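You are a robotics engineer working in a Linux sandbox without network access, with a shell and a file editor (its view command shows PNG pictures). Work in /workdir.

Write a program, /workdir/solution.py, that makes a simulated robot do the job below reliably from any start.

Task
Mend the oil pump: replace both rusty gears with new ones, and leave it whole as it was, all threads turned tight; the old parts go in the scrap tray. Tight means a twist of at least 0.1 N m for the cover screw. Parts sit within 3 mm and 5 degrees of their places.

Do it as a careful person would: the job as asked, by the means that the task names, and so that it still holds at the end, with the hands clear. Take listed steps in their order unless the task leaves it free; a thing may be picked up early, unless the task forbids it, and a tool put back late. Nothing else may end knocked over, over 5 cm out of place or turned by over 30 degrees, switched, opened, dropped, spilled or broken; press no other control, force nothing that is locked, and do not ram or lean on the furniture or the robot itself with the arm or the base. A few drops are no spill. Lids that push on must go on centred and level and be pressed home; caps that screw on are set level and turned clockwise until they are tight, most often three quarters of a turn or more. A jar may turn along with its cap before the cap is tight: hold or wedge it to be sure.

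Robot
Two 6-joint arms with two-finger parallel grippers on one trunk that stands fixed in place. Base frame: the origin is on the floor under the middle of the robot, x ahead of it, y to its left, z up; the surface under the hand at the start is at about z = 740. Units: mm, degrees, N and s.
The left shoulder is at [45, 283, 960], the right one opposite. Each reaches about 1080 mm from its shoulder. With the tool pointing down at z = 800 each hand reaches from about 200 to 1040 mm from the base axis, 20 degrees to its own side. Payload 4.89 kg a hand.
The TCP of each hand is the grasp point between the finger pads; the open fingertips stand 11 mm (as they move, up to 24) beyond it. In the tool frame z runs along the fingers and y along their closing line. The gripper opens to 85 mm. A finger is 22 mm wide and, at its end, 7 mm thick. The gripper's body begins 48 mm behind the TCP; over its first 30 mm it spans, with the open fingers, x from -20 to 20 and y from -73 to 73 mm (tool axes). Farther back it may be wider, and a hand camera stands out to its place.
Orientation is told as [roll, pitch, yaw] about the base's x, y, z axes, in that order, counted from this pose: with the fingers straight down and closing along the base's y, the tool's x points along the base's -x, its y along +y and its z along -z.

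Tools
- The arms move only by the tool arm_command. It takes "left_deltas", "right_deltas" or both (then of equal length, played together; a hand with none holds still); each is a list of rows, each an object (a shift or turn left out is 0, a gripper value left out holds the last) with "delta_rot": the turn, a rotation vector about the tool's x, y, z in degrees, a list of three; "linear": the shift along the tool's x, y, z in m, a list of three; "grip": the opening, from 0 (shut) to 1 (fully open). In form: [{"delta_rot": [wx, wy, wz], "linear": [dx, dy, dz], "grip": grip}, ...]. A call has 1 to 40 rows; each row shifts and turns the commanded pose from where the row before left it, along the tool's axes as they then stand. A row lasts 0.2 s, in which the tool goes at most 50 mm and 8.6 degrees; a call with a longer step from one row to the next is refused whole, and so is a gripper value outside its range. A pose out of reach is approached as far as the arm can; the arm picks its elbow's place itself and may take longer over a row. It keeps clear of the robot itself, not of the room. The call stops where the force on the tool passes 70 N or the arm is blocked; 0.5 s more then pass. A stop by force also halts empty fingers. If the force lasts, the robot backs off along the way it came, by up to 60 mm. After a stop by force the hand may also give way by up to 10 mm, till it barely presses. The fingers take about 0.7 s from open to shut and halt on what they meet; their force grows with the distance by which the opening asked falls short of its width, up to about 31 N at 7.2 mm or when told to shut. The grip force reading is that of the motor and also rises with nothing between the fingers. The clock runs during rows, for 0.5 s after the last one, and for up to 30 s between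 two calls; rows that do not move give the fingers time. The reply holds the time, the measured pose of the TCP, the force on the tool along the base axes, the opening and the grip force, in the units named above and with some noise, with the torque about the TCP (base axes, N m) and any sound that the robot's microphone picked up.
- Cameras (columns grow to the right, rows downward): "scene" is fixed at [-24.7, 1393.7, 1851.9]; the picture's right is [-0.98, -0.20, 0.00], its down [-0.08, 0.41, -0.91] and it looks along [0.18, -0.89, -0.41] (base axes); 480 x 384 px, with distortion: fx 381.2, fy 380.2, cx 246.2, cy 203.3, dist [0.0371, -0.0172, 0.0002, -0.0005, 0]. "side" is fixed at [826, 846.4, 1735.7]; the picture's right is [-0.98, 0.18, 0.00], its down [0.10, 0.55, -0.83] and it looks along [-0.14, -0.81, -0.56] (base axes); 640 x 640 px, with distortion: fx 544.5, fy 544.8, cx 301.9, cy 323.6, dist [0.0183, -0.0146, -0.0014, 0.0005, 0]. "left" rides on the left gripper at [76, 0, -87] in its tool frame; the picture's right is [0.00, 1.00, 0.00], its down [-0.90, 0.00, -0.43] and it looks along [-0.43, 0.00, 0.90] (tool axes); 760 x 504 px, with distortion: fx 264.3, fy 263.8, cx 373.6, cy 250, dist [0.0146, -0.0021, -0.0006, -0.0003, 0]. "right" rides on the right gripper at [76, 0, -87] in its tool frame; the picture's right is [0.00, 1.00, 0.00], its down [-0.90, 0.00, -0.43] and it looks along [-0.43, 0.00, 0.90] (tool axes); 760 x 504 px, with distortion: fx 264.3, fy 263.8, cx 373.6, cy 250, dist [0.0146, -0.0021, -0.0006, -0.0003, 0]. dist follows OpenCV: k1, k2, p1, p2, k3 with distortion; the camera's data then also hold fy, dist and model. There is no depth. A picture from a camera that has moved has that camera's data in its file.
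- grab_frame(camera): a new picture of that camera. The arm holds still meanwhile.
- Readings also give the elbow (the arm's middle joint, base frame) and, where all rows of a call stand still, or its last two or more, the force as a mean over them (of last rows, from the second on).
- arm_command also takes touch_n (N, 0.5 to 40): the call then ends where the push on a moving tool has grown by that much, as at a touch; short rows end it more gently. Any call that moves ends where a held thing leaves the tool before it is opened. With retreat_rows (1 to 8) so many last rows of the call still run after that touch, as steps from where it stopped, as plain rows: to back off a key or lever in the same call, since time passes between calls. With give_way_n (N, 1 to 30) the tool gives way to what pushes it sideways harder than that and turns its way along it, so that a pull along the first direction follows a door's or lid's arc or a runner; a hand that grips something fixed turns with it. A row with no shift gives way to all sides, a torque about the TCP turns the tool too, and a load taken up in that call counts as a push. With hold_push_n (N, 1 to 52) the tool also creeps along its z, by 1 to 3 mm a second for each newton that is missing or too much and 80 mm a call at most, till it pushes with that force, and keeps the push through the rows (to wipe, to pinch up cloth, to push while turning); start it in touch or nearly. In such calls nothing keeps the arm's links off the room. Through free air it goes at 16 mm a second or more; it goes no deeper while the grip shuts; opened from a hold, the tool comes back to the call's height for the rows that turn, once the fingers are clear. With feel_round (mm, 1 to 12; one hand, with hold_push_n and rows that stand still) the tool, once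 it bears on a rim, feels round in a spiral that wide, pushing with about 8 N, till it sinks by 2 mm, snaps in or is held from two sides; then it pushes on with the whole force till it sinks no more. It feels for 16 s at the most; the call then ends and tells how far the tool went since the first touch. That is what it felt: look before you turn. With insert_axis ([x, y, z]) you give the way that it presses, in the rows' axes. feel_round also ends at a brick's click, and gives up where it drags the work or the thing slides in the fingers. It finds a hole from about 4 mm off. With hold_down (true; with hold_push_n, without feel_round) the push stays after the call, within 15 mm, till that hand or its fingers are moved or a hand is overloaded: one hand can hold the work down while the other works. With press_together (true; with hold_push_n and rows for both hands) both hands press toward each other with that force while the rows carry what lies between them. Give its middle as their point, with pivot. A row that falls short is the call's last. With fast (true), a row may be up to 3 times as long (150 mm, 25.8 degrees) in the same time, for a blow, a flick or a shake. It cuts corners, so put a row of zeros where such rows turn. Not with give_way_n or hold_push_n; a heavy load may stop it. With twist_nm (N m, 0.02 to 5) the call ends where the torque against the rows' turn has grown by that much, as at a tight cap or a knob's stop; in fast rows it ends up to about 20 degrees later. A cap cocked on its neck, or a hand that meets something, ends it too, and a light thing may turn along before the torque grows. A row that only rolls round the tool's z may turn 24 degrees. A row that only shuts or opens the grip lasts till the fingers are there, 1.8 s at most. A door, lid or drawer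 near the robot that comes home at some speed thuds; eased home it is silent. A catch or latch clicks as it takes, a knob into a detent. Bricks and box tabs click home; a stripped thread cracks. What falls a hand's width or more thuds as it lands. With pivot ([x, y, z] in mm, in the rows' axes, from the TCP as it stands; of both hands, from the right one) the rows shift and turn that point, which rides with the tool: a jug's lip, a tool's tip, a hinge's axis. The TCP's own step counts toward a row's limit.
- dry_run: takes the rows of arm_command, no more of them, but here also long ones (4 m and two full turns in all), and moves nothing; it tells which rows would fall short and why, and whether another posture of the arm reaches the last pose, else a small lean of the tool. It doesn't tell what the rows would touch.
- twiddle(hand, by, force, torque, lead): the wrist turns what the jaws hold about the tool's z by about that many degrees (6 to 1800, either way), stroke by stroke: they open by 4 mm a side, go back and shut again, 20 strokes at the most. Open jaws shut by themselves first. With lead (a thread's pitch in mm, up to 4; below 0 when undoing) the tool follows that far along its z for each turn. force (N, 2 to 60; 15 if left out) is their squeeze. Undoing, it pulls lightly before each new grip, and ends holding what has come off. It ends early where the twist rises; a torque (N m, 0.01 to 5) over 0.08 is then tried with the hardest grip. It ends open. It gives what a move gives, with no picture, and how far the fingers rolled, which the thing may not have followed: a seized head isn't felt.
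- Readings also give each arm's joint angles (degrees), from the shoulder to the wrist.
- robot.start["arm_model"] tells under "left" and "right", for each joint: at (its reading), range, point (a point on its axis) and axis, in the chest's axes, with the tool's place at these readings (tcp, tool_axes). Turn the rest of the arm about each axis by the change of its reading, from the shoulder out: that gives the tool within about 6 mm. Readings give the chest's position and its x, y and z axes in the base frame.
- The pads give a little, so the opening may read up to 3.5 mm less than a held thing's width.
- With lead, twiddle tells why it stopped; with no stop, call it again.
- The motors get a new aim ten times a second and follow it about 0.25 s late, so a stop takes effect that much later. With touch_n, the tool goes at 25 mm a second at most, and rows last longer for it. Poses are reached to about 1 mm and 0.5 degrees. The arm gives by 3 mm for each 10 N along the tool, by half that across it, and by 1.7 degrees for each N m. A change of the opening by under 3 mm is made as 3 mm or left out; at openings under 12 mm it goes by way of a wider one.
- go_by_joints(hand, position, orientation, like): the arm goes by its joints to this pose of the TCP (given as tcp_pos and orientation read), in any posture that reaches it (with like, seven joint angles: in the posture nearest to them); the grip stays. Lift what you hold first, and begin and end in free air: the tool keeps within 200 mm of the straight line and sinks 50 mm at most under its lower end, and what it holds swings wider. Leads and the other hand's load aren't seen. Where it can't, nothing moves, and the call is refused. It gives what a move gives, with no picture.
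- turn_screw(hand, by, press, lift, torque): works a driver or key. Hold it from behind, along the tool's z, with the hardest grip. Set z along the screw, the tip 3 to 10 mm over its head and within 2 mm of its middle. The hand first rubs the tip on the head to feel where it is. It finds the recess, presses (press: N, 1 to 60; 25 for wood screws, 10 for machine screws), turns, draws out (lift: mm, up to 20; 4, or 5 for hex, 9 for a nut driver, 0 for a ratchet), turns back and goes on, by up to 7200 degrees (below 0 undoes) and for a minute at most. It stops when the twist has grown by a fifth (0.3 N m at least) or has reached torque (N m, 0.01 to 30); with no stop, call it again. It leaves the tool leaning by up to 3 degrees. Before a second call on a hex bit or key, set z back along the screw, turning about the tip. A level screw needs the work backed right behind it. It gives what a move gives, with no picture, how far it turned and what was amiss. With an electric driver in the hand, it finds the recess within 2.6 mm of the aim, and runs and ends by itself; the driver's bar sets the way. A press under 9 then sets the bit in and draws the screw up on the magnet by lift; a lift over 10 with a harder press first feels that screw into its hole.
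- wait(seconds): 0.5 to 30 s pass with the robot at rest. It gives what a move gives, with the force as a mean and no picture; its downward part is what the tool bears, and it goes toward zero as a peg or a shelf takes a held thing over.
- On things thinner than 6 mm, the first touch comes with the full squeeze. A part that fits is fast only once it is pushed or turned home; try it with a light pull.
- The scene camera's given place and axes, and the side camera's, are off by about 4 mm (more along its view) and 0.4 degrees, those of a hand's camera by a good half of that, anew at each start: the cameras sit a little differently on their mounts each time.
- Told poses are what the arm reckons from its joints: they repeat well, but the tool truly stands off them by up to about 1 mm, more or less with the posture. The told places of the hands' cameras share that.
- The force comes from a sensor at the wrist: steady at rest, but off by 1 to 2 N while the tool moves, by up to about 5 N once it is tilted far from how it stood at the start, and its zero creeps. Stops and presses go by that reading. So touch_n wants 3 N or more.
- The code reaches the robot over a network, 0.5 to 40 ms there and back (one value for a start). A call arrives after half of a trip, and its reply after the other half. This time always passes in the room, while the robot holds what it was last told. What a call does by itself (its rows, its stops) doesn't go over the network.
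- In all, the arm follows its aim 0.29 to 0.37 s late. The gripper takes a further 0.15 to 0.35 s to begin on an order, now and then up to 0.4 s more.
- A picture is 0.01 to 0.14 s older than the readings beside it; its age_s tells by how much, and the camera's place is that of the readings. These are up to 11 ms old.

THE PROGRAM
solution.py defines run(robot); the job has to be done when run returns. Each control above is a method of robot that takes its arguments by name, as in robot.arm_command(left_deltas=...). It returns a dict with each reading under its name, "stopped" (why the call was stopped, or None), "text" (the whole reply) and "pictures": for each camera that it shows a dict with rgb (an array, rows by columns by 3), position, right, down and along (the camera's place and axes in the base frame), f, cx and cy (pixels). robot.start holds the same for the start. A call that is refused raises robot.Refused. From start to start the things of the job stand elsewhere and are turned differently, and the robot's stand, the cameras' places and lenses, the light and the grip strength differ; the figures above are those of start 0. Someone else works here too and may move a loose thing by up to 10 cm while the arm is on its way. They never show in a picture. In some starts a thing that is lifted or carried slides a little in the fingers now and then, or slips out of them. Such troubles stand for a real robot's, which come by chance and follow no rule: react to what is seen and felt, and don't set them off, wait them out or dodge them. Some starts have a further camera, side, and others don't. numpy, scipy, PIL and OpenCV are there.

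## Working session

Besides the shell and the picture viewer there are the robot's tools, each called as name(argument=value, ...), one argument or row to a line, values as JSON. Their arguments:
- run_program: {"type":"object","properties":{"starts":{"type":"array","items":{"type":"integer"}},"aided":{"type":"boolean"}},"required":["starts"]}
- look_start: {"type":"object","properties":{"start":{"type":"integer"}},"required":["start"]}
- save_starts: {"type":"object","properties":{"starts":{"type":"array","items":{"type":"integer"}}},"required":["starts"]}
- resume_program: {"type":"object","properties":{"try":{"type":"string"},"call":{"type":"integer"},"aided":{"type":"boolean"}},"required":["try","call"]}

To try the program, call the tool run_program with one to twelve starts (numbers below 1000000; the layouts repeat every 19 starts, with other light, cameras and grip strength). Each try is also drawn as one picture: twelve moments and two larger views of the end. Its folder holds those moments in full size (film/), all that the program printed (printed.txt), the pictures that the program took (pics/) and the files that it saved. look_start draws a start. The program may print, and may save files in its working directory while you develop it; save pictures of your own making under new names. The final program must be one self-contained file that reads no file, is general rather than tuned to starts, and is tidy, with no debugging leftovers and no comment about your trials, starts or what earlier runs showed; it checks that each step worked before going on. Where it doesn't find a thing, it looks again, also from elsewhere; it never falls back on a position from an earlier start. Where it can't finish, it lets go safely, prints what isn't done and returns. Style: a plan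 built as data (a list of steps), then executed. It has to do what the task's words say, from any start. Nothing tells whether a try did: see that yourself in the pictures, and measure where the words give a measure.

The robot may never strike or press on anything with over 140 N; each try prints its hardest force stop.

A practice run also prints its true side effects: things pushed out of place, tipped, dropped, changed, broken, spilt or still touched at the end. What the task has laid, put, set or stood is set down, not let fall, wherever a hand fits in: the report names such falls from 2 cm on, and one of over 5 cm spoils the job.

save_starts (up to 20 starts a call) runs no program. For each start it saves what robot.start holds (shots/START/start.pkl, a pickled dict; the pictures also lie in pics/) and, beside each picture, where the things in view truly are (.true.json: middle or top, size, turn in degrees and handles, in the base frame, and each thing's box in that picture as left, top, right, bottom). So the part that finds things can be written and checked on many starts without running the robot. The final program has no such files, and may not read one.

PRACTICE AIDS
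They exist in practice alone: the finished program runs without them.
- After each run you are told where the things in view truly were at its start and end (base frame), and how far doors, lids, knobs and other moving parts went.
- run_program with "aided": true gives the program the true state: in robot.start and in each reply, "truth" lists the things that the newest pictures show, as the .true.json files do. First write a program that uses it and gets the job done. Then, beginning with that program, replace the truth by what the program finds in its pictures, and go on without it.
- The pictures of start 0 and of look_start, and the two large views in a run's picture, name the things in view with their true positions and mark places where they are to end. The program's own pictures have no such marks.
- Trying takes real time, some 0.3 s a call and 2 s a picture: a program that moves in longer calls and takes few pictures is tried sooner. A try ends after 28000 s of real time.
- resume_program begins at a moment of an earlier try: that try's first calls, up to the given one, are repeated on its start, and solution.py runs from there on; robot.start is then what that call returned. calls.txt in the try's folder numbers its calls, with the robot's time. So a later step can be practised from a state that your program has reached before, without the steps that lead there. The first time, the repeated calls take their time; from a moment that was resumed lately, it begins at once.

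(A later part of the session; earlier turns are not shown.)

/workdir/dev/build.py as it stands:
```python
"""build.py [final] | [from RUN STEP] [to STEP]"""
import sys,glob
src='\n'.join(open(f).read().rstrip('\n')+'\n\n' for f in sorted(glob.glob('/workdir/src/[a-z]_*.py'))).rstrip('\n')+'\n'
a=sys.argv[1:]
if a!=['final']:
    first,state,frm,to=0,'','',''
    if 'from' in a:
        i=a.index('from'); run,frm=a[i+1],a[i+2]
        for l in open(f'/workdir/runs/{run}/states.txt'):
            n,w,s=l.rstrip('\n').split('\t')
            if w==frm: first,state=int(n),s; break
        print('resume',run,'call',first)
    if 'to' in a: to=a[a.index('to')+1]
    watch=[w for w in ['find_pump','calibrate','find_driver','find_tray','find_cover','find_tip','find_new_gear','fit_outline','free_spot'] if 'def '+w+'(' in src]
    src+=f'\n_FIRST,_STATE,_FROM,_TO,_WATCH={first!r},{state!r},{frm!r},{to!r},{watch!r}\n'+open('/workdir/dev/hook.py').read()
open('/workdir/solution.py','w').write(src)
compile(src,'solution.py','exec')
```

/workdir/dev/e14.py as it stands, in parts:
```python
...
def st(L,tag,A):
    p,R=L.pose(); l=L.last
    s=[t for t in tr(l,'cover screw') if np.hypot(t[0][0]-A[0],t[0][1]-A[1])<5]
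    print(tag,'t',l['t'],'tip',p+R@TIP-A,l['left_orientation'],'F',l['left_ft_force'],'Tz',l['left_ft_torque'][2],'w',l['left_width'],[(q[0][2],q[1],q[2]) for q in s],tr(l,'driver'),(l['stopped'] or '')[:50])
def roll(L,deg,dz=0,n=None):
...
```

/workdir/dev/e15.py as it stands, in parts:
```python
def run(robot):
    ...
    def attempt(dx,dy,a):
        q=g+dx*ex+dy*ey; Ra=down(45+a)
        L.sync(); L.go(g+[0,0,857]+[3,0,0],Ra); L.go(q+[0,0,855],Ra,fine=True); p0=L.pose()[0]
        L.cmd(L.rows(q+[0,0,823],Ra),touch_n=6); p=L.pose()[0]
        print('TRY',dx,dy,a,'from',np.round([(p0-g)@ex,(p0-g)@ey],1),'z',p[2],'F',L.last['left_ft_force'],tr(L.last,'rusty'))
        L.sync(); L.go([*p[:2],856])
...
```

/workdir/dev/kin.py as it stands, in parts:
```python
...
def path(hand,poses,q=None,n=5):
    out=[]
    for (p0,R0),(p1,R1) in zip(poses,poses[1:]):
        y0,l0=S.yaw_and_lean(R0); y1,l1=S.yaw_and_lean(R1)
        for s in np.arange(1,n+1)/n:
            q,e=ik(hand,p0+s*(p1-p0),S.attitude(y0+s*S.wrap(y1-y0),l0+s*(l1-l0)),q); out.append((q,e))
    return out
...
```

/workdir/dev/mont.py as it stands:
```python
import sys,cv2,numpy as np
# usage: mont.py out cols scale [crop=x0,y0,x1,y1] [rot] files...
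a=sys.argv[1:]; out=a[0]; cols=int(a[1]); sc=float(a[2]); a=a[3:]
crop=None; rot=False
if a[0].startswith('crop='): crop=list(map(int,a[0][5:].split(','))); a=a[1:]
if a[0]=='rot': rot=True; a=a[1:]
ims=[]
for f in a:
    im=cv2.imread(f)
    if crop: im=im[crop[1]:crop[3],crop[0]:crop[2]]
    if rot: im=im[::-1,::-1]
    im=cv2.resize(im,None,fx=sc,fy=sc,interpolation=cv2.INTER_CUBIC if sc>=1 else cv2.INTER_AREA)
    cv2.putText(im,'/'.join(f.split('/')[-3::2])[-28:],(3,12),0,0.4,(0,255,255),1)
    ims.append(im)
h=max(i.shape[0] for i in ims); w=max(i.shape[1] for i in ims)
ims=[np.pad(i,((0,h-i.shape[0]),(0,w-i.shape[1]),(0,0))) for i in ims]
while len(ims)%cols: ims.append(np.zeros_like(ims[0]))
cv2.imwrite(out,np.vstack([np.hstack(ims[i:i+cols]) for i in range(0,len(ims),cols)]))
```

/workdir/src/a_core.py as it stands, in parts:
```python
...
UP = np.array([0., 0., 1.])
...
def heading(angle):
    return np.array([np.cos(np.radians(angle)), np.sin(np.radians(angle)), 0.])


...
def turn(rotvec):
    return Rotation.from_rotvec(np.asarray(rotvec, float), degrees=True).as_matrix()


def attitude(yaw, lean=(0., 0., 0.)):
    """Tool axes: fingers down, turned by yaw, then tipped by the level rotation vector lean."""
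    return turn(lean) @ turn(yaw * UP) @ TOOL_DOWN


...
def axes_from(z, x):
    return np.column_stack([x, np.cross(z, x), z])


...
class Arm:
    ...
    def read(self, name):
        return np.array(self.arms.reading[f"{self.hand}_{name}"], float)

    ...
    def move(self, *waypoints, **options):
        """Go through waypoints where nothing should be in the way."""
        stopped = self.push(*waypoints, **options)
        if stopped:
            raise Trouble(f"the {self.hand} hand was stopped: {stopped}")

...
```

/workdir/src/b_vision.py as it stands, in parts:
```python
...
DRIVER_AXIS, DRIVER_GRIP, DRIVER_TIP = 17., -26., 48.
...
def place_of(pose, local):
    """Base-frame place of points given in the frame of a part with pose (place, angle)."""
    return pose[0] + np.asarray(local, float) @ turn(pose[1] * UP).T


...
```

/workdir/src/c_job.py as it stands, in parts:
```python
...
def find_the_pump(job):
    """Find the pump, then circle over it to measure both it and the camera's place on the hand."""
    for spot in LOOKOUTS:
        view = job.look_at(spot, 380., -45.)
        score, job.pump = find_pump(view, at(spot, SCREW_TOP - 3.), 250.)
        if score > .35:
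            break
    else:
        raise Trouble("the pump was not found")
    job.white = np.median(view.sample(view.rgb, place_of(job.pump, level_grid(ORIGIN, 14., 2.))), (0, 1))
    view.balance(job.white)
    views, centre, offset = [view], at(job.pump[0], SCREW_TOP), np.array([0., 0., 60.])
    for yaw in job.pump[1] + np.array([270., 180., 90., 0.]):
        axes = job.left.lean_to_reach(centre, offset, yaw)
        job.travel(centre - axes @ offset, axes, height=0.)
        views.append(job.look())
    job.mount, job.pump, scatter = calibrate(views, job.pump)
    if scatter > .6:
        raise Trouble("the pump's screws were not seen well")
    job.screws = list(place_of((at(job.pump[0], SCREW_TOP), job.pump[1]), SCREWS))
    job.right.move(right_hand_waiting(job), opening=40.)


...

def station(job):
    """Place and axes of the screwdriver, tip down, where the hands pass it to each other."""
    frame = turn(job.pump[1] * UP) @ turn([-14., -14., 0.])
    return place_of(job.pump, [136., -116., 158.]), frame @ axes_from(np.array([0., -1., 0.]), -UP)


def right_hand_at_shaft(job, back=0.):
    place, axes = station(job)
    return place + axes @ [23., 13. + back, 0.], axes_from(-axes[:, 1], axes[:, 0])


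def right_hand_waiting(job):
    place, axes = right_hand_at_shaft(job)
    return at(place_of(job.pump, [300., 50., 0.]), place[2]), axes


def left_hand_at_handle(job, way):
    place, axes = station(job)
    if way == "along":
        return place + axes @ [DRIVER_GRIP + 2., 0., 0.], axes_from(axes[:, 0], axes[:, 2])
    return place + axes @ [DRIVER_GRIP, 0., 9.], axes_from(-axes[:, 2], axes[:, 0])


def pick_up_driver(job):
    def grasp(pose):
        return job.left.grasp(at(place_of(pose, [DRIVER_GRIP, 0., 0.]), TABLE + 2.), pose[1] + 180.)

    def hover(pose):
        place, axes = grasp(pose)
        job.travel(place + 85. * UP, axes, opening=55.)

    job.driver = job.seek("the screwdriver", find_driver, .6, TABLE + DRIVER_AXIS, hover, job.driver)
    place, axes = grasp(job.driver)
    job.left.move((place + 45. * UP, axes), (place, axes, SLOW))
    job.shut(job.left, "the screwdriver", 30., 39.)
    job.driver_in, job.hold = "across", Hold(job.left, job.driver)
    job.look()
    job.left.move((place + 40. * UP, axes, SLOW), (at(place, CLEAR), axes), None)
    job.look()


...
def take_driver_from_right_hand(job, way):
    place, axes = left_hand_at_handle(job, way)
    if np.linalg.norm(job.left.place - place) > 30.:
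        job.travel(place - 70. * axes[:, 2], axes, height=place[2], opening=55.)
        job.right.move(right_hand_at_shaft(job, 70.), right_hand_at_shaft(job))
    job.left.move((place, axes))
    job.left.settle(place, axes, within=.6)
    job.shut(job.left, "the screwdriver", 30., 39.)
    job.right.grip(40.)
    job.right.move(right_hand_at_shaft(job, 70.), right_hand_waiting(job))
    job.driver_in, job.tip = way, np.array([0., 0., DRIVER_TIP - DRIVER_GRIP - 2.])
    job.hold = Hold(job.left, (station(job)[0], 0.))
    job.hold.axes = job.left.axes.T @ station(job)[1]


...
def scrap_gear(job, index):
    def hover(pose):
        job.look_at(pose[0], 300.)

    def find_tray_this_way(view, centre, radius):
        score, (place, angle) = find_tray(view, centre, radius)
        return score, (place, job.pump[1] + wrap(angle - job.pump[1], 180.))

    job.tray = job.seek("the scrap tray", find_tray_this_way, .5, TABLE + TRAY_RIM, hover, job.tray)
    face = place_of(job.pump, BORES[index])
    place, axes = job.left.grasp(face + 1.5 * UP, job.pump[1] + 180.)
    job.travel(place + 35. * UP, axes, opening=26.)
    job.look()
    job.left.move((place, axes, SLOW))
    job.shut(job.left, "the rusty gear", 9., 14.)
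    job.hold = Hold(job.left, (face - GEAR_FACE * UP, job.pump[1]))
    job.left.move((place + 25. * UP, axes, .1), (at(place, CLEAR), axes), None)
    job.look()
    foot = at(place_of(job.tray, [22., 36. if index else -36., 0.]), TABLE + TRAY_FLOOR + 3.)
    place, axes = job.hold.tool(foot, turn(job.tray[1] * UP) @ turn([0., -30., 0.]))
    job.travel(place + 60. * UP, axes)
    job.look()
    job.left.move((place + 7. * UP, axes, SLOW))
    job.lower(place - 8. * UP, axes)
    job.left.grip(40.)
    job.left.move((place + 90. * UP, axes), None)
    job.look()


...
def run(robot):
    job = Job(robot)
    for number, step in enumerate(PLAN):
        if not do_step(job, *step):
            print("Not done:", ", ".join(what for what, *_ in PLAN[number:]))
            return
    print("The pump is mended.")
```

```bash
cd /workdir && python3 - <<'E'
s=open('src/c_job.py').read()
old=s[s.index("def station(job):"):s.index("def pick_up_driver")]
new='''# Place and axes of the screwdriver, tip down, where the hands pass it to each other.
STATION = np.array([635., 5., 975.]), turn(-145. * UP) @ turn([-12., -33., 0.]) @ axes_from(heading(-90.), -UP)


def right_hand_at_shaft(back=0.):
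    place, axes = STATION
    return place + axes @ [23., 13. + back, 0.], axes_from(-axes[:, 1], axes[:, 0])


def left_hand_at_handle(way):
    place, axes = STATION
    if way == "along":
        return place + axes @ [DRIVER_GRIP + 2., 0., 0.], axes_from(axes[:, 0], axes[:, 2])
    return place + axes @ [DRIVER_GRIP, 0., 9.], axes_from(-axes[:, 2], axes[:, 0])


def right_hand_aside(job):
    job.right.move(right_hand_at_shaft(70.), (place_of(job.pump, [280., 120., 200.]), attitude(-20.)))


'''
s=s.replace(old,new)
s=s.replace("    job.right.move(right_hand_waiting(job), opening=40.)\n","")
s=s.replace("job.right.move(right_hand_at_shaft(job, 70.), right_hand_waiting(job))","right_hand_aside(job)")
s=s.replace("station(job)","STATION").replace("right_hand_at_shaft(job, ","right_hand_at_shaft(").replace("right_hand_at_shaft(job)","right_hand_at_shaft()").replace("left_hand_at_handle(job, ","left_hand_at_handle(")
open('src/c_job.py','w').write(s)
E
python3 dev/build.py to "undo screw 1"
```

```text
(no output)
```

run_program(
  starts=[38,55,44],
  aided=true,
)

```text
start 38: the program ran to its end; ended at 56 s after 34 calls; force stops 0; side effects: pump driver is still touched; picture: runs/019_start38/film.png
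truly, at the start (base frame, mm): new gear middle [673.0, 69.0, 768.0], turned 162.0 degrees; new gear middle [1073.0, 182.0, 768.0], turned 25.0 degrees; pump cover middle [796.0, 33.0, 810.0], turned -135.0 degrees; cover screw middle [808.0, 77.0, 800.0], turned -135.0 degrees; cover screw middle [841.0, 45.0, 800.0], turned -135.0 degrees; cover screw middle [768.0, 4.0, 800.0], turned -135.0 degrees; scrap tray top [618.0, -89.0, 744.0], turned -163.0 degrees; screw block middle [739.0, 163.0, 747.0], turned -142.0 degrees; scrap tray middle [618.0, -89.0, 755.0], turned -163.0 degrees; stubby screwdriver middle [869.0, 265.0, 756.0], turned -140.0 degrees
truly, at the end (base frame, mm): new gear middle [673.0, 69.0, 768.0], turned 162.0 degrees; new gear middle [1073.0, 182.0, 768.0], turned 25.0 degrees; pump cover middle [796.0, 33.0, 810.0], turned -135.0 degrees; cover screw middle [808.0, 77.0, 800.0], turned -135.0 degrees; cover screw middle [841.0, 45.0, 800.0], turned -135.0 degrees; cover screw middle [768.0, 4.0, 800.0], turned -135.0 degrees; scrap tray top [618.0, -89.0, 744.0], turned -163.0 degrees; stubby screwdriver middle [810.0, 80.0, 856.0], turned 23.0 degrees; screw block middle [739.0, 163.0, 747.0], turned -142.0 degrees; gear block middle [950.0, 130.0, 755.0], turned -144.0 degrees; leaflet middle [943.0, -101.0, 873.0], turned -137.0 degrees; scrap tray middle [618.0, -89.0, 755.0], turned -163.0 degrees; precombustion cup middle [1011.0, 404.0, 749.0], turned -75.0 degrees
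ok find the pump: call 10 t 14
ok take up the screwdriver: call 28 t 45
undo screw 1: the screw is stuck
FAILED undo screw 1: call 34 t 56
Not done: undo screw 1
real 89 s

start 55: the program ran to its end; ended at 110 s after 50 calls; force stops 0; side effects: pump driver is still touched; picture: runs/019_start55/film.png
truly, at the start (base frame, mm): new gear middle [756.0, 63.0, 768.0], turned 125.0 degrees; new gear middle [829.0, 136.0, 768.0], turned -124.0 degrees; pump cover middle [867.0, 33.0, 810.0], turned -135.0 degrees; cover screw middle [879.0, 77.0, 800.0], turned -135.0 degrees; cover screw middle [911.0, 45.0, 800.0], turned -135.0 degrees; cover screw middle [839.0, 4.0, 800.0], turned -135.0 degrees; scrap tray top [684.0, -20.0, 744.0], turned -142.0 degrees; scrap tray middle [684.0, -20.0, 755.0], turned -142.0 degrees
truly, at the end (base frame, mm): new gear middle [756.0, 63.0, 768.0], turned 125.0 degrees; new gear middle [829.0, 136.0, 768.0], turned -124.0 degrees; pump cover middle [867.0, 33.0, 810.0], turned -135.0 degrees; cover screw middle [879.0, 77.0, 805.0], turned -145.0 degrees; cover screw middle [911.0, 45.0, 800.0], turned -135.0 degrees; cover screw middle [839.0, 4.0, 800.0], turned -135.0 degrees; scrap tray top [684.0, -20.0, 744.0], turned -142.0 degrees; stubby screwdriver middle [876.0, 74.0, 863.0], turned -112.0 degrees; screw block middle [945.0, 196.0, 747.0], turned -133.0 degrees; gear block middle [1041.0, 136.0, 755.0], turned -141.0 degrees; leaflet middle [1055.0, -76.0, 873.0], turned -133.0 degrees; scrap tray middle [684.0, -20.0, 755.0], turned -142.0 degrees; precombustion cup middle [1081.0, 404.0, 749.0], turned -75.0 degrees
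ok find the pump: call 10 t 15
ok take up the screwdriver: call 30 t 48
undo screw 1: the screw is stuck
FAILED undo screw 1: call 50 t 110
Not done: undo screw 1
real 185 s

start 44: the program ran to its end; ended at 57 s after 36 calls; force stops 0; side effects: pump driver is still touched; picture: runs/019_start44/film.png
truly, at the start (base frame, mm): new gear middle [1036.0, 99.0, 768.0], turned -174.0 degrees; new gear middle [712.0, 86.0, 768.0], turned -16.0 degrees; pump cover middle [725.0, -38.0, 810.0], turned -135.0 degrees; cover screw middle [738.0, 7.0, 800.0], turned -135.0 degrees; cover screw middle [770.0, -26.0, 800.0], turned -135.0 degrees; cover screw middle [697.0, -66.0, 800.0], turned -135.0 degrees; scrap tray top [552.0, -132.0, 744.0], turned -127.0 degrees; stubby screwdriver middle [802.0, 181.0, 756.0], turned -133.0 degrees; scrap tray middle [552.0, -132.0, 755.0], turned -127.0 degrees; screw block middle [832.0, 125.0, 747.0], turned -138.0 degrees; gear block middle [869.0, 44.0, 755.0], turned -148.0 degrees; leaflet middle [908.0, -142.0, 873.0], turned -136.0 degrees
truly, at the end (base frame, mm): new gear middle [1036.0, 99.0, 768.0], turned -174.0 degrees; new gear middle [712.0, 86.0, 768.0], turned -16.0 degrees; pump cover middle [725.0, -38.0, 810.0], turned -135.0 degrees; cover screw middle [738.0, 7.0, 800.0], turned -135.0 degrees; cover screw middle [770.0, -26.0, 800.0], turned -135.0 degrees; cover screw middle [697.0, -66.0, 800.0], turned -135.0 degrees; scrap tray top [552.0, -132.0, 744.0], turned -127.0 degrees; stubby screwdriver middle [746.0, 10.0, 870.0], turned 19.0 degrees; gear block middle [869.0, 44.0, 755.0], turned -148.0 degrees; screw block middle [832.0, 125.0, 747.0], turned -138.0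 degrees; leaflet middle [908.0, -142.0, 873.0], turned -136.0 degrees; scrap tray middle [552.0, -132.0, 755.0], turned -127.0 degrees; precombustion cup middle [940.0, 333.0, 749.0], turned -75.0 degrees
ok find the pump: call 10 t 14
ok take up the screwdriver: call 30 t 49
undo screw 1: row 6 steps farther than a row can; nothing moved
FAILED undo screw 1: call 36 t 57
Not done: undo screw 1
real 86 s
```

```bash
cd /workdir && cat > dev/log.py <<'E'
"""log.py RUN [n0 n1] : compact call log with the true in-hand poses"""
import sys,json,numpy as np
from scipy.spatial.transform import Rotation as Rot
np.set_printoptions(precision=1,suppress=True,linewidth=250)
def load(run): return [json.loads(l) for l in open(f'/workdir/runs/{run}/log.jsonl')]
def axes(d,h='left'): return Rot.from_euler('xyz',d[h+'_orientation'],degrees=True).as_matrix()@np.diag([-1.,1,-1])
def short(n): return {'stubby screwdriver':'drv','pump cover':'cov','cover screw':'scr','rusty gear':'old','new gear':'new'}.get(n,n)
if __name__=='__main__':
    L=load(sys.argv[1]); a=[int(x) for x in sys.argv[2:4]] or [0,9999]; last=None
    notes={}
    try:
        for l in open(f'/workdir/runs/{sys.argv[1]}/notes.txt'):
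            if l[0].isdigit(): k=int(l.split()[0]); notes.setdefault(k,[]).append(l.rstrip().split(' ',1)[1].replace('np.float64','').replace('array','').replace('  ',' '))
    except FileNotFoundError: pass
    for d in L:
        if 'left_tcp_pos' in d: last=d
        if not a[0]<=d['n']<=a[1]: continue
        w='>'.join(x.split(':')[0] for x in d['where'][-5:] if x.split(':')[0] not in ('send','push','move'))
        if 'left_tcp_pos' in d:
            p,R=np.array(d['left_tcp_pos']),axes(d)
            near=[f"{short(t[0])}{R.T@(t[1]-p)}y{t[2]:.0f}t{t[3]}" for t in d['truth'] if np.linalg.norm(t[1]-p)<60 and t[0]!='cover screw']
            print(d['n'],'%.0f'%d['t'],w[-34:],p,np.round(d['left_orientation']).astype(int),'F',np.array(d['left_ft_force']),'w',d['left_width'],d['right_width'],*near,(d.get('stopped') or '')[:90],*[t for t in d['text'] if any(k in t for k in ('leant','sound','heard','thud','click'))])
        else: print(d['n'],'   pic',w[-30:])
        for x in notes.get(d['n'],[]): print('      #',x)
E
python3 dev/log.py 019_start38 10 40; python3 dev/log.py 019_start44 10 40; grep -v calib runs/019_start55/notes.txt | cut -c1-200
```

```text
10    pic find_the_pump>look
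      # calibrate [ 0.98 -0.22 0.59 0.05 -0.12 -0.07] (([795.9 , 32.52, 798. ]), (-134.84795316155504)) 0.12
11 17 look_at>travel [870.1 113.8 913.3] [  0   0 -45] F [0.5 0.1 0.2] w 85.0 85.0 
12    pic er>seek>sightings>look_at>look
      # find_driver 0.7930026 (([870.18, 267.65, 757. ]), (-140.0))
13 20 hover>travel [889.8 284.6 850.1] [ 0  0 40] F [0.5 0.3 0.8] w 55.3 85.0 
14    pic river>pick_up_driver>seek>look
      # find_driver 0.8613795 (([869.58, 266.85, 757. ]), (-141.0))
15 22 hold_driver>pick_up_driver [889.8 282.9 765.7] [ 0  0 39] F [0.1 0.  0.6] w 55.3 85.0 drv[27.4 -0.6  9.8]y-140t0 
16 24 ld_driver>pick_up_driver>shut>grip [889.7 283.  765.4] [ 0  0 39] F [0.2 0.2 0.5] w 35.7 85.0 drv[28.1 -0.2  8.5]y-141t1 
17    pic old_driver>pick_up_driver>look
18 26 hold_driver>pick_up_driver [889.2 282.4 892.4] [ 0  0 39] F [ 0.5  0.4 -1.8] w 35.7 85.0 drv[27.4 -0.3  9.4]y-141t0 
19    pic old_driver>pick_up_driver>look
20 30 give_driver_to_right_hand>travel [646.4  14.6 997. ] [-70 -54  15] F [ 1.8 -1.1 -1.5] w 35.7 85.0 drv[27.1  0.2  9.1]y-164t79 
21    pic give_driver_to_right_hand>look
22 34 d_driver>give_driver_to_right_hand [646.4  14.8 996.7] [-70 -54  15] F [ 1.7 -1.1 -1.7] w 35.7 39.9 drv[26.9 -0.1  9.2]y-164t79 
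23 35 ive_driver_to_right_hand>shut>grip [645.7  15.4 996.9] [-70 -54  15] F [ 0.2 -0.5 -0.1] w 35.7 5.9 drv[26.5  0.5  5.6]y-177t74 
24 36 ver>give_driver_to_right_hand>grip [645.7  15.4 996.9] [-70 -54  15] F [ 0.9 -1.6 -0.4] w 55.6 5.6 drv[26.3  1.   4.7]y-176t74 
25 40 driver>take_driver_from_right_hand [648.6   8.6 995. ] [-33  11 -58] F [-2.1  1.2  1.3] w 55.6 5.6 drv[ 2.9  1.3 25.4]y-176t74 
26 41 e_driver_from_right_hand>shut>grip [648.8   8.8 994.6] [-33  11 -59] F [-1.6  1.1  2. ] w 35.3 5.6 drv[ 3.4  0.2 25.8]y-177t74 
27 42 r>take_driver_from_right_hand>grip [648.6   8.5 994.3] [-33  11 -59] F [-2.4  0.5  0.3] w 35.3 39.9 drv[ 3.4  0.9 26.2]y-177t74 
28 45 r_from_right_hand>right_hand_aside [648.7   8.6 994.2] [-33  11 -59] F [-1.5  1.2  0.2] w 35.3 39.9 drv[ 3.4  0.7 26.2]y-177t74 
29 47 measure_tip>travel [795.6  32.5 901.3] [  0   0 -45] F [0.8 0.6 0.1] w 35.3 39.9 drv[ 2.8  0.7 26.3]y126t83 
30 49 undo_screw>measure_tip>lower [795.8  32.2 896.1] [  0   0 -45] F [0.4 0.  0.8] w 35.3 39.9 drv[ 3.2  0.8 26.1]y126t83 stopped in row 7 (left hand): the force on the tool changed by as much as was asked; the c
31 50 undo_screw>measure_tip [795.8  32.2 898.9] [  0   0 -45] F [0.1 0.1 0. ] w 35.3 39.9 drv[ 3.3  0.7 25.9]y124t83 
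32    pic undo_screw>measure_tip>look
      # find_tip 0.36062866 [797.03 34.3 824.8 ]
33 53 come>travel [805.7  79.3 896. ] [   0    0 -152] F [ 0.7 -0.3  0.2] w 35.3 39.9 drv[ 3.2  0.8 26. ]y16t83 
34 56 undo_screw>stroke>follow [806.7  78.8 881.6] [   0    0 -146] F [ 0.7 -0.1  0.1] w 35.3 39.9 drv[ 3.4  0.8 25.6]y23t83 stopped in row 6 (left hand): the torque grew by the amount asked; the commanded pose is n
      # feel z 807.50 screw [808.2  77.26] tip [ 0.33 2.14 74.1 ] F [ 0.  0.2 -0.1] twist -0.01 w 35.30 stopped in row 6 (left hand):
10    pic find_the_pump>look
      # calibrate [-1.15 -0.95 0.98 0.16 0.01 0.15] (([725.35, -38.59, 798. ]), (-135.17166751435118)) 0.19
11 17 look_at>travel [799.7  43.2 912.7] [  0   0 -45] F [ 0.1 -0.2 -0.3] w 85.2 85.2 
12    pic er>seek>sightings>look_at>look
      # find_driver 0.80455977 (([804.84, 183.47, 757. ]), (-133.0))
13 20 hover>travel [822.3 202.1 850.1] [ 0  0 47] F [ 0.3  0.4 -0.2] w 55.2 85.2 
14    pic river>pick_up_driver>seek>look
      # find_driver 0.85362256 (([803.44, 182.27, 757. ]), (-134.0))
15 22 hold_driver>pick_up_driver [821.6 200.9 765.7] [ 0  0 46] F [0.4 0.5 0.2] w 55.2 85.2 drv[27.9  0.4  9.7]y-133t0 
16 24 ld_driver>pick_up_driver>shut>grip [821.6 200.9 765.6] [ 0  0 46] F [0.  0.6 0.5] w 35.6 85.2 drv[27.9  0.4  9.6]y-134t0 
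17    pic old_driver>pick_up_driver>look
18 26 hold_driver>pick_up_driver [821.5 201.  892.6] [ 0  0 46] F [ 0.2  0.5 -1.7] w 35.6 85.2 drv[27.9  0.1  9.6]y-134t0 
19    pic old_driver>pick_up_driver>look
20 31 give_driver_to_right_hand>travel [644.1  17.2 997.4] [-71 -55  16] F [-0.5 -1.4  1.3] w 35.6 85.2 drv[28.  -0.4  9.1]y-164t79 
21    pic give_driver_to_right_hand>look
22 34 d_driver>give_driver_to_right_hand [644.   16.8 997.2] [-70 -55  16] F [-0.7 -1.4  0.9] w 35.6 39.7 drv[27.7 -0.2  8.8]y-164t79 
23 36 ive_driver_to_right_hand>shut>grip [643.7  16.4 997.1] [-70 -54  15] F [-0.8 -3.2  1.8] w 35.6 5.9 drv[27.6  0.6  6.6]y-174t75 
24 37 ver>give_driver_to_right_hand>grip [644.   17.4 997.3] [-70 -55  15] F [-0.6 -1.7  2.1] w 55.2 5.6 drv[28.1 -0.2  7.2]y-176t74 
25 41 driver>take_driver_from_right_hand [648.9   8.  994.8] [-34  11 -58] F [ 0.8  0.9 -0.4] w 55.2 5.6 drv[ 3.7  0.3 27.3]y-176t74 
26 42 take_driver_from_right_hand>settle [647.6   8.2 994.8] [-33  11 -58] F [ 1.   0.6 -0.2] w 55.2 5.6 drv[ 2.8  0.9 26.7]y-176t74 
27 42 take_driver_from_right_hand>settle [649.    8.9 994.7] [-34  12 -58] F [ 0.9  0.7 -0.2] w 55.2 5.6 drv[ 2.8 -0.3 27.5]y-176t74 
28 45 e_driver_from_right_hand>shut>grip [649.    8.6 995. ] [-34  12 -58] F [2.2 0.8 0.8] w 35.3 5.6 drv[ 2.7  0.6 28.5]y-176t73 
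29 46 r>take_driver_from_right_hand>grip [648.9   8.6 994.6] [-34  12 -59] F [ 1.1  1.2 -0.2] w 35.3 40.0 drv[ 2.7  0.5 28.1]y-176t73 
30 49 r_from_right_hand>right_hand_aside [648.9   8.5 994.4] [-34  12 -59] F [ 1.3  0.7 -0.9] w 35.3 40.0 drv[ 2.9  0.4 28. ]y-176t73 
31 51 measure_tip>travel [725.3 -38.1 902.1] [  0   0 -45] F [ 0.2  0.  -0.4] w 35.3 40.0 drv[ 2.5  0.6 28.1]y132t84 
32 53 undo_screw>measure_tip>lower [725.3 -38.2 898. ] [  0   0 -45] F [0.5 0.4 0.7] w 35.3 40.0 drv[ 2.5  0.7 28. ]y132t84 stopped in row 6 (left hand): the force on the tool changed by as much as was asked; the c
33 54 undo_screw>measure_tip [725.5 -38.5 900.8] [  0   0 -45] F [ 0.1  0.5 -0.3] w 35.3 40.0 drv[ 2.7  0.6 27.8]y129t83 
34    pic undo_screw>measure_tip>look
      # find_tip 0.3887691 [730.7 -42.68 824.8 ]
35 57 come>travel [743.4   8.9 897.9] [   0    0 -158] F [0.1 0.2 0.3] w 35.3 40.0 drv[ 2.7 -0.  27.9]y19t83 
2 find_pump 0.5351521 (array([866.2,  32. , 807. ]), np.float64(-136.0))
12 find_driver 0.7847841 (array([918.47, 282.04, 757.  ]), np.float64(-130.0))
14 find_driver 0.8653568 (array([916.47, 280.64, 757.  ]), np.float64(-131.0))
34 find_tip 0.33576447 [863.67  33.58 824.6 ]
36 feel z 807.72 screw [879.12  77.88] tip [ 2.03 -1.98 76.88] F [ 0.4 -0.6  0.6] twist 0.00 w 33.90 
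37 feel z 807.31 screw [879.2   77.34] tip [ 1.51 -1.82 76.88] F [ 1.5 -1.1  2.4] twist -0.00 w 33.90 
38 feel z 807.42 screw [879.15  77.37] tip [ 1.46 -1.79 76.88] F [ 0.2 -0.3  4.7] twist -0.01 w 33.90 
39 feel z 808.02 screw [879.14  77.41] tip [ 1.5  -1.8  76.88] F [-0.7  0.   5.8] twist -0.00 w 33.90 
40 feel z 808.31 screw [879.06  77.4 ] tip [ 1.48 -1.72 76.88] F [-0.4  0.3  6.4] twist -0.02 w 33.90 
41 feel z 808.71 screw [879.05  77.42] tip [ 1.5  -1.73 76.88] F [-1.3  0.5  7.3] twist -0.02 w 33.90 
42 feel z 808.81 screw [879.02  77.4 ] tip [ 1.51 -1.7  76.88] F [-1.5 -0.1  6.6] twist -0.01 w 33.90 
43 feel z 809.52 screw [879.02  77.38] tip [ 1.49 -1.7  76.88] F [-0.7  0.5  5.7] twist -0.01 w 33.90 
44 feel z 809.61 screw [879.01  77.4 ] tip [ 1.47 -1.69 76.88] F [-1.3  0.3  6.2] twist -0.01 w 33.90 
45 feel z 810.32 screw [879.02  77.44] tip [ 1.51 -1.67 76.88] F [-0.5  0.5  6.7] twist 0.01 w 33.90 
46 feel z 810.51 screw [879.02  77.47] tip [ 1.48 -1.68 76.88] F [-0.6  0.7  6.6] twist -0.01 w 33.90 
47 feel z 811.11 screw [879.01  77.44] tip [ 1.45 -1.69 76.88] F [-0.6 -0.1  7.2] twist -0.00 w 33.90 
48 feel z 811.32 screw [879.02  77.44] tip [ 1.46 -1.7  76.88] F [0.3 0.1 6.8] twist -0.00 w 33.90 
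49 feel z 811.72 screw [879.08  77.45] tip [ 1.47 -1.63 76.88] F [0.8 0.3 6.7] twist -0.01 w 33.90 
50 feel z 815.11 screw [878.88  77.36] tip [ 1.26 -1.71 76.88] F [ 0.2 -0.9 -0.4] twist 0.01 w 33.90 stopped in row 5 (left hand): 
```

```bash
cd /workdir && python3 dev/mont.py /tmp/m2.png 3 6 crop=335,215,415,295 runs/019_start38/pics/032_left.png runs/019_start44/pics/034_left.png runs/019_start55/pics/034_left.png; python3 dev/mont.py /tmp/m.png 2 1 runs/019_start38/pics/019_left.png runs/019_start38/pics/021_left.png; python3 dev/log.py 019_start55 30 50 | grep -v feel | cut -c1-200; tail -1 runs/019_start55/log.jsonl | python3 -c "
import json,sys
d=json.loads(sys.stdin.read()); print(d['text'])"
```

```text
30 48 r_from_right_hand>right_hand_aside [648.6   8.6 994.3] [-33  11 -58] F [-0.5 -0.4 -0.1] w 33.9 40.0 drv[ 4.7 -0.5 28.7]y-175t80 
31 50 measure_tip>travel [866.   32.9 900.7] [  0   0 -45] F [-0.4  0.2  0.5] w 33.9 40.0 drv[ 4.5 -0.1 28.7]y137t84 
32 52 undo_screw>measure_tip>lower [865.9  32.9 898.9] [  0   0 -45] F [-0.3 -0.4  0.1] w 33.9 40.0 drv[ 4.4 -0.  28.9]y137t84 stopped in row 6 (left hand): the force on the tool changed by as much as
33 53 undo_screw>measure_tip [866.2  34.1 901.5] [  0  -1 -45] F [0.2 0.2 0.1] w 33.9 40.0 drv[ 4.6 -0.2 28.5]y141t84 
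34    pic undo_screw>measure_tip>look
      # find_tip 0.33576447 [863.67 33.58 824.6 ]
35 55 come>travel [878.2  74.5 898.6] [   0    0 -150] F [0.1 0.3 0.1] w 33.9 40.0 drv[ 4.5 -0.3 28.6]y34t83 
36 58 undo_screw>stroke>follow [880.5  75.4 884.6] [   0    0 -104] F [ 0.5 -0.3  0.7] w 33.9 40.0 drv[ 4.5 -0.6 28.6]y81t83 
37 61 undo_screw>stroke>follow [876.9  77.9 884.2] [  0   0 123] F [ 1.6 -0.8  2.5] w 33.9 40.0 drv[ 4.9 -0.6 28.2]y-55t83 
38 66 undo_screw>stroke>follow [880.6  75.6 884.3] [   0    0 -104] F [0.3 0.  4.8] w 33.9 40.0 drv[ 4.4 -0.6 28.3]y82t83 
39 69 undo_screw>stroke>follow [876.8  77.6 884.9] [  0   0 122] F [-0.6  0.3  5.9] w 33.9 40.0 drv[ 4.3  0.1 28.9]y-53t83 
40 75 undo_screw>stroke>follow [880.1  75.6 885.2] [   0    0 -103] F [-0.3  0.6  6.5] w 33.9 40.0 drv[ 4.5 -0.2 29.2]y80t83 
41 78 undo_screw>stroke>follow [877.1  77.4 885.6] [  0   0 123] F [-1.2  0.8  7.4] w 33.9 40.0 drv[ 4.6 -0.6 28.6]y-53t83 
42 82 undo_screw>stroke>follow [880.3  75.8 885.7] [   0    0 -104] F [-1.4  0.2  6.7] w 33.9 40.0 drv[ 4.3 -0.4 28.7]y80t83 
43 85 undo_screw>stroke>follow [876.9  77.3 886.4] [  0   0 123] F [-0.6  0.8  5.8] w 33.9 40.0 drv[ 4.   0.1 28.4]y-53t83 
44 89 undo_screw>stroke>follow [880.2  75.8 886.5] [   0    0 -103] F [-1.2  0.6  6.3] w 33.9 40.0 drv[ 4.3 -0.3 28.5]y79t83 
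45 92 undo_screw>stroke>follow [876.9  77.6 887.2] [  0   0 122] F [-0.4  0.8  6.8] w 33.9 40.0 drv[ 4.3  0.2 28.2]y-53t83 
46 97 undo_screw>stroke>follow [880.1  75.6 887.4] [   0    0 -103] F [-0.5  1.   6.7] w 33.9 40.0 drv[ 4.4 -0.2 28.4]y79t83 
47 100 undo_screw>stroke>follow [877.1  78.  888. ] [  0   0 123] F [-0.5  0.2  7.3] w 33.9 40.0 drv[ 4.9 -0.4 29. ]y-57t83 
48 105 undo_screw>stroke>follow [880.   75.4 888.2] [   0    0 -103] F [0.4 0.4 6.9] w 33.9 40.0 drv[ 4.6 -0.2 29.2]y78t83 
49 108 undo_screw>stroke>follow [876.9  78.1 888.6] [  0   0 123] F [0.9 0.6 6.8] w 33.9 40.0 drv[ 4.5  0.4 28.6]y-55t83 
50 110 undo_screw>stroke>follow [878.   78.9 892. ] [ 1  0 70] F [ 0.3 -0.6 -0.3] w 33.9 40.0 drv[ 5.1 -0.1 29. ]y-112t83 stopped in row 5 (left hand): the torque grew by the amount asked; the command
['stopped in row 5 (left hand): the torque grew by the amount asked; the commanded pose is now the measured one'][ WARN:0@0.007] global loadsave.cpp:275 findDecoder imread_('runs/019_start38/pics/032_left.png'): can't open/read file: check file path/integrity
Traceback (most recent call last):
  File "/workdir/dev/mont.py", line 10, in <module>
    if crop: im=im[crop[1]:crop[3],crop[0]:crop[2]]
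                ~~^^^^^^^^^^^^^^^^^^^^^^^^^^^^^^^^^
TypeError: 'NoneType' object is not subscriptable
[ WARN:0@0.007] global loadsave.cpp:275 findDecoder imread_('runs/019_start38/pics/019_left.png'): can't open/read file: check file path/integrity
Traceback (most recent call last):
  File "/workdir/dev/mont.py", line 12, in <module>
    im=cv2.resize(im,None,fx=sc,fy=sc,interpolation=cv2.INTER_CUBIC if sc>=1 else cv2.INTER_AREA)
cv2.error: OpenCV(4.12.0) /io/opencv/modules/imgproc/src/resize.cpp:4208: error: (-215:Assertion failed) !ssize.empty() in function 'resize'
```

View /tmp/m2.png

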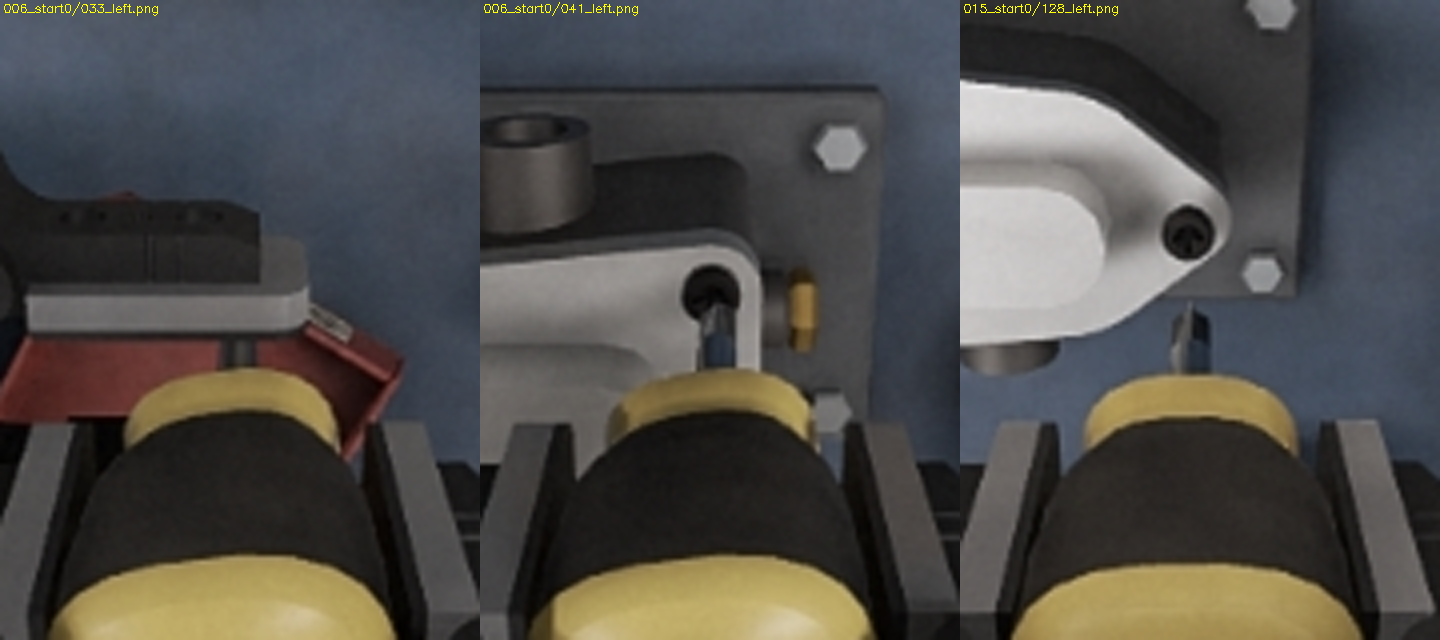

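View /tmp/m.png

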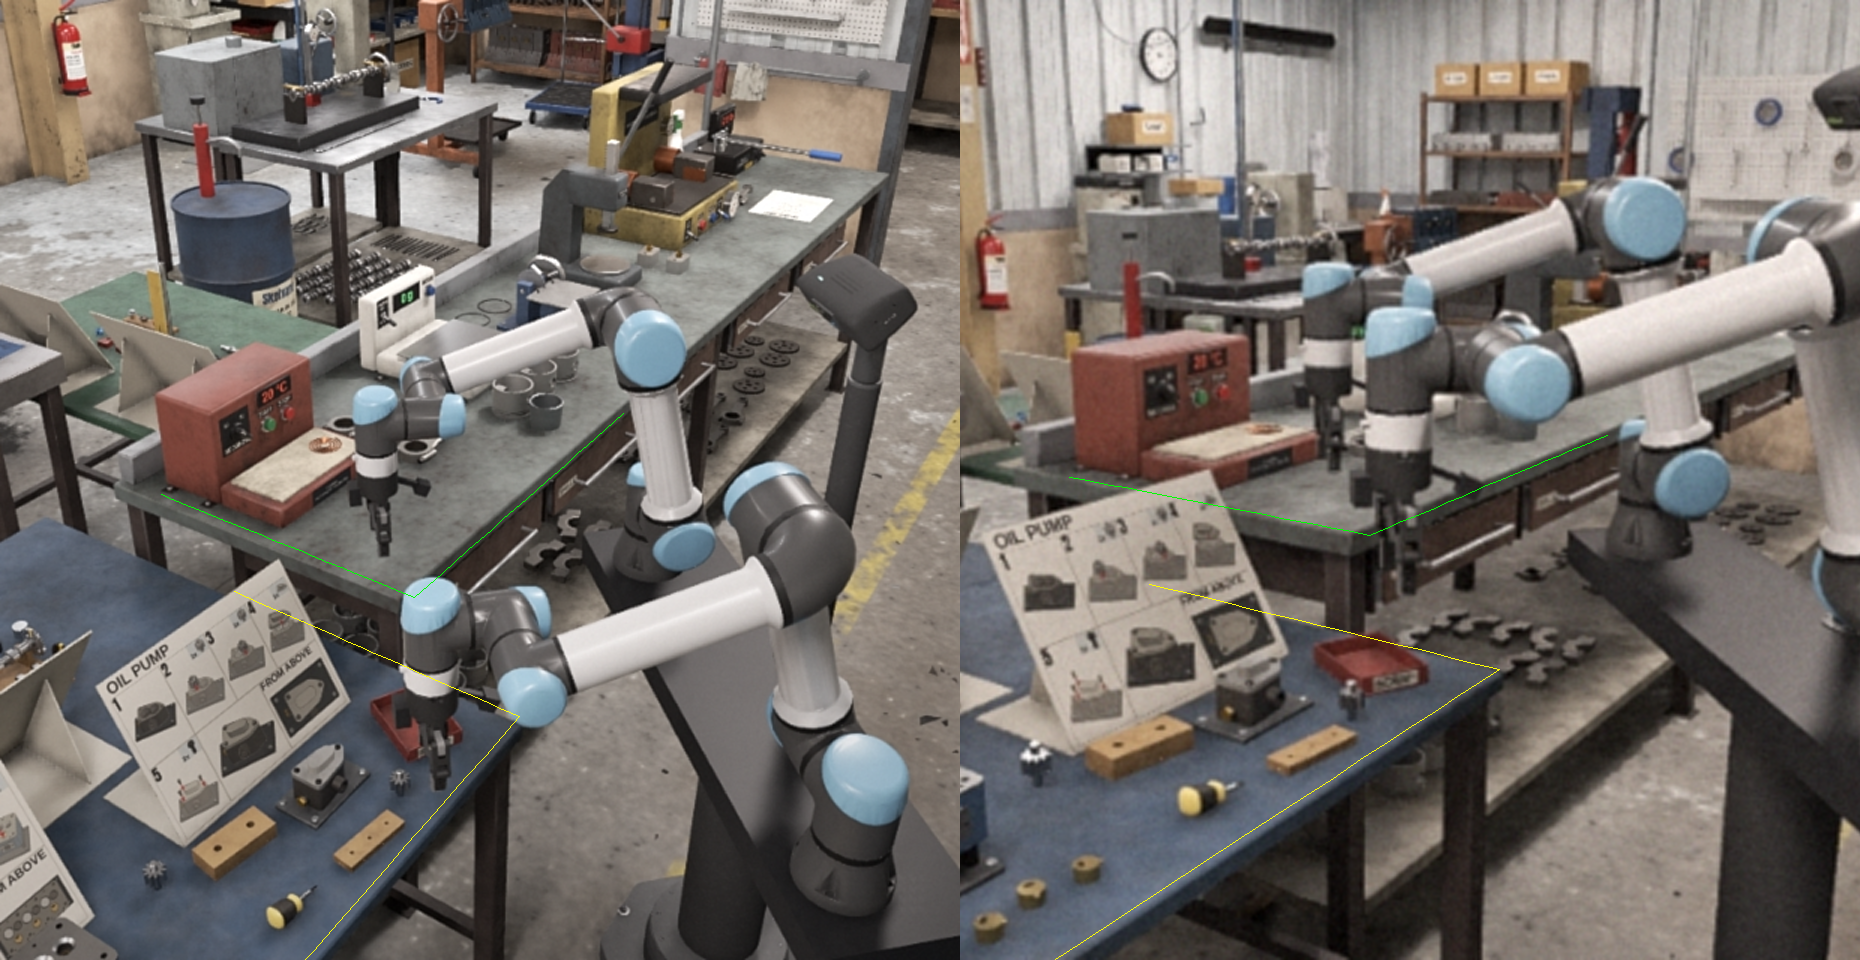

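```bash
cd /workdir && ls runs/019_start38/pics | grep png | tr '\n' ' '; cat runs/019_start38/calls.txt | sed -n '10,34p' | tr '\n' ';'; python3 - <<'E'
import sys; sys.path.insert(0,'dev')
from log import *
for d in load('019_start55')[33:]:
    if 't' in d and 'left_joint angles' in d: print(d['n'],d['t'],d['left_tcp_pos'],d['left_orientation'],d['left_joint angles'],d['left_ft_torque'],[t[1:] for t in d['truth'] if t[0]=='cover screw' and t[1][1]>70])
E
```

```text
000_left.png 000_right.png 000_scene.png 000_side.png 002_left.png 005_left.png 007_left.png 009_left.png 012_left.png 014_left.png 017_left.png 020_left.png 023_left.png 025_left.png 040_left.png 10 14.3 s grab_frame;11 17.0 s arm_command;12 17.0 s grab_frame;13 20.1 s arm_command;14 20.1 s grab_frame;15 22.1 s arm_command;16 23.5 s arm_command;17 23.5 s grab_frame;18 25.6 s arm_command;19 25.6 s grab_frame;20 29.7 s arm_command;21 29.8 s grab_frame;22 33.5 s arm_command;23 34.9 s arm_command;24 36.4 s arm_command;25 39.5 s arm_command;26 41.0 s arm_command;27 42.4 s arm_command;28 45.3 s arm_command;29 47.4 s arm_command;30 49.4 s arm_command;31 50.4 s arm_command;32 50.4 s grab_frame;33 53.1 s arm_command;34 55.5 s arm_command;35 55.1 [878.2, 74.5, 898.6] [0.1, 0.1, -149.8] [14.2, 65.1, 0.0, 24.7, 89.9, 90.0, -135.5] [-0.04, 0.02, 0.01] [[[879.0, 77.0, 800.0], -135.0, 0]]
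36 57.6 [880.5, 75.4, 884.6] [0.0, 0.1, -103.6] [14.2, 65.9, 0.0, 25.1, 91.0, 90.1, -89.4] [0.1, -0.06, 0.01] [[[879.0, 77.0, 800.0], -135.0, 0]]
37 60.7 [876.9, 77.9, 884.2] [0.2, 0.1, 122.9] [14.0, 64.6, 0.0, 27.7, 92.2, 89.8, 136.8] [0.02, -0.11, 0.01] [[[879.0, 77.0, 800.0], 26.0, 0]]
38 66.5 [880.6, 75.6, 884.3] [-0.1, 0.0, -103.6] [14.1, 66.1, 0.0, 24.7, 90.7, 90.0, -89.5] [0.06, -0.05, 0.0] [[[879.0, 77.0, 801.0], 71.0, 0]]
39 69.4 [876.8, 77.6, 884.9] [-0.1, -0.1, 122.4] [14.1, 64.6, 0.0, 27.7, 92.3, 90.1, 136.5] [0.03, 0.14, 0.01] [[[879.0, 77.0, 801.0], -63.0, 0]]
40 74.9 [880.1, 75.6, 885.2] [0.1, 0.0, -103.3] [14.1, 65.8, 0.0, 25.4, 91.2, 90.0, -89.2] [0.04, 0.12, -0.01] [[[879.0, 77.0, 801.0], -16.0, 0]]
41 77.7 [877.1, 77.4, 885.6] [0.0, -0.3, 122.8] [14.1, 65.0, 0.0, 26.7, 91.5, 90.2, 136.9] [0.08, 0.04, -0.01] [[[879.0, 77.0, 802.0], -150.0, 0]]
42 82.0 [880.3, 75.8, 885.7] [0.1, -0.2, -103.6] [14.0, 65.7, 0.0, 25.3, 91.1, 89.8, -89.5] [0.0, 0.16, 0.0] [[[879.0, 77.0, 802.0], -104.0, 0]]
43 84.9 [876.9, 77.3, 886.4] [-0.1, -0.2, 122.7] [14.1, 64.8, 0.0, 27.0, 91.7, 90.2, 136.8] [0.03, 0.08, 0.0] [[[879.0, 77.0, 803.0], 122.0, 0]]
44 89.1 [880.2, 75.8, 886.5] [0.2, -0.1, -103.2] [14.1, 65.5, 0.0, 25.7, 91.4, 89.9, -89.1] [0.11, 0.11, 0.0] [[[879.0, 77.0, 803.0], 168.0, 0]]
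45 92.0 [876.9, 77.6, 887.2] [-0.1, -0.2, 122.4] [14.1, 64.7, 0.0, 27.2, 91.8, 90.2, 136.5] [0.06, 0.11, 0.02] [[[879.0, 77.0, 803.0], 34.0, 0]]
46 96.7 [880.1, 75.6, 887.4] [0.2, 0.1, -103.1] [14.1, 65.5, 0.0, 25.5, 91.2, 90.1, -88.9] [0.08, 0.01, 0.0] [[[879.0, 77.0, 804.0], 79.0, 0]]
47 99.8 [877.1, 78.0, 888.0] [0.3, 0.1, 122.7] [13.9, 64.7, 0.0, 26.9, 91.5, 89.7, 136.6] [0.03, -0.06, 0.01] [[[879.0, 77.0, 804.0], -55.0, 0]]
48 105.2 [880.0, 75.4, 888.2] [0.2, 0.2, -103.3] [14.2, 65.5, 0.0, 25.4, 91.1, 90.2, -89.1] [0.1, 0.02, 0.01] [[[879.0, 77.0, 804.0], -11.0, 0]]
49 108.2 [876.9, 78.1, 888.6] [0.0, 0.2, 122.7] [14.0, 64.3, 0.0, 27.6, 92.1, 89.8, 136.6] [0.15, -0.06, 0.0] [[[879.0, 77.0, 805.0], -145.0, 0]]
50 110.0 [878.0, 78.9, 892.0] [0.6, 0.3, 70.4] [13.9, 65.5, 0.0, 24.7, 89.5, 89.8, 84.3] [0.09, 0.07, 0.02] [[[879.0, 77.0, 805.0], -145.0, 0]]
```

```bash
cd /workdir && cat >> dev/log.py <<'E'
def pics(run):
    import glob
    fs=[f for f in sorted(glob.glob(f'/workdir/runs/{run}/pics/*.png'),key=lambda f:int(f.split('/')[-1].split('_')[0])) if not f.split('/')[-1].startswith('000')]
    L=load(run); out=[]; last=None
    g=[]
    for d in L:
        if 'left_tcp_pos' in d: last=d
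        if d['call']=='grab_frame': g.append((d,last))
    fs=fs[-len(g):]
    return {d['n']:(f,last,d) for f,(d,last) in zip(fs,g)}
E
cat > dev/show.py <<'E'
"""show.py cols scale [crop=..] RUN:n RUN:n ... -> /tmp/m.png ; n may be a function name"""
import sys,subprocess; sys.path.insert(0,'/workdir/dev')
import log
a=sys.argv[1:]; fs=[]
for x in a[2:]:
    if ':' in x:
        r,ns=x.split(':'); P=log.pics(r)
        for n in ns.split(','):
            fs+=[P[int(n)][0]] if n.isdigit() else [v[0] for k,v in P.items() if v[2]['where'][-2].startswith(n)]
    else: fs.append(x)
subprocess.run(['rm','-f','/tmp/m.png']); subprocess.run(['python3','/workdir/dev/mont.py','/tmp/m.png',a[0],a[1]]+fs)
E
python3 dev/show.py 3 6 crop=335,215,415,295 019_start38:32 019_start44:34 019_start55:34; cp /tmp/m.png /tmp/m2.png; python3 dev/show.py 2 1 019_start38:19,21
```

```text
(no output)
```

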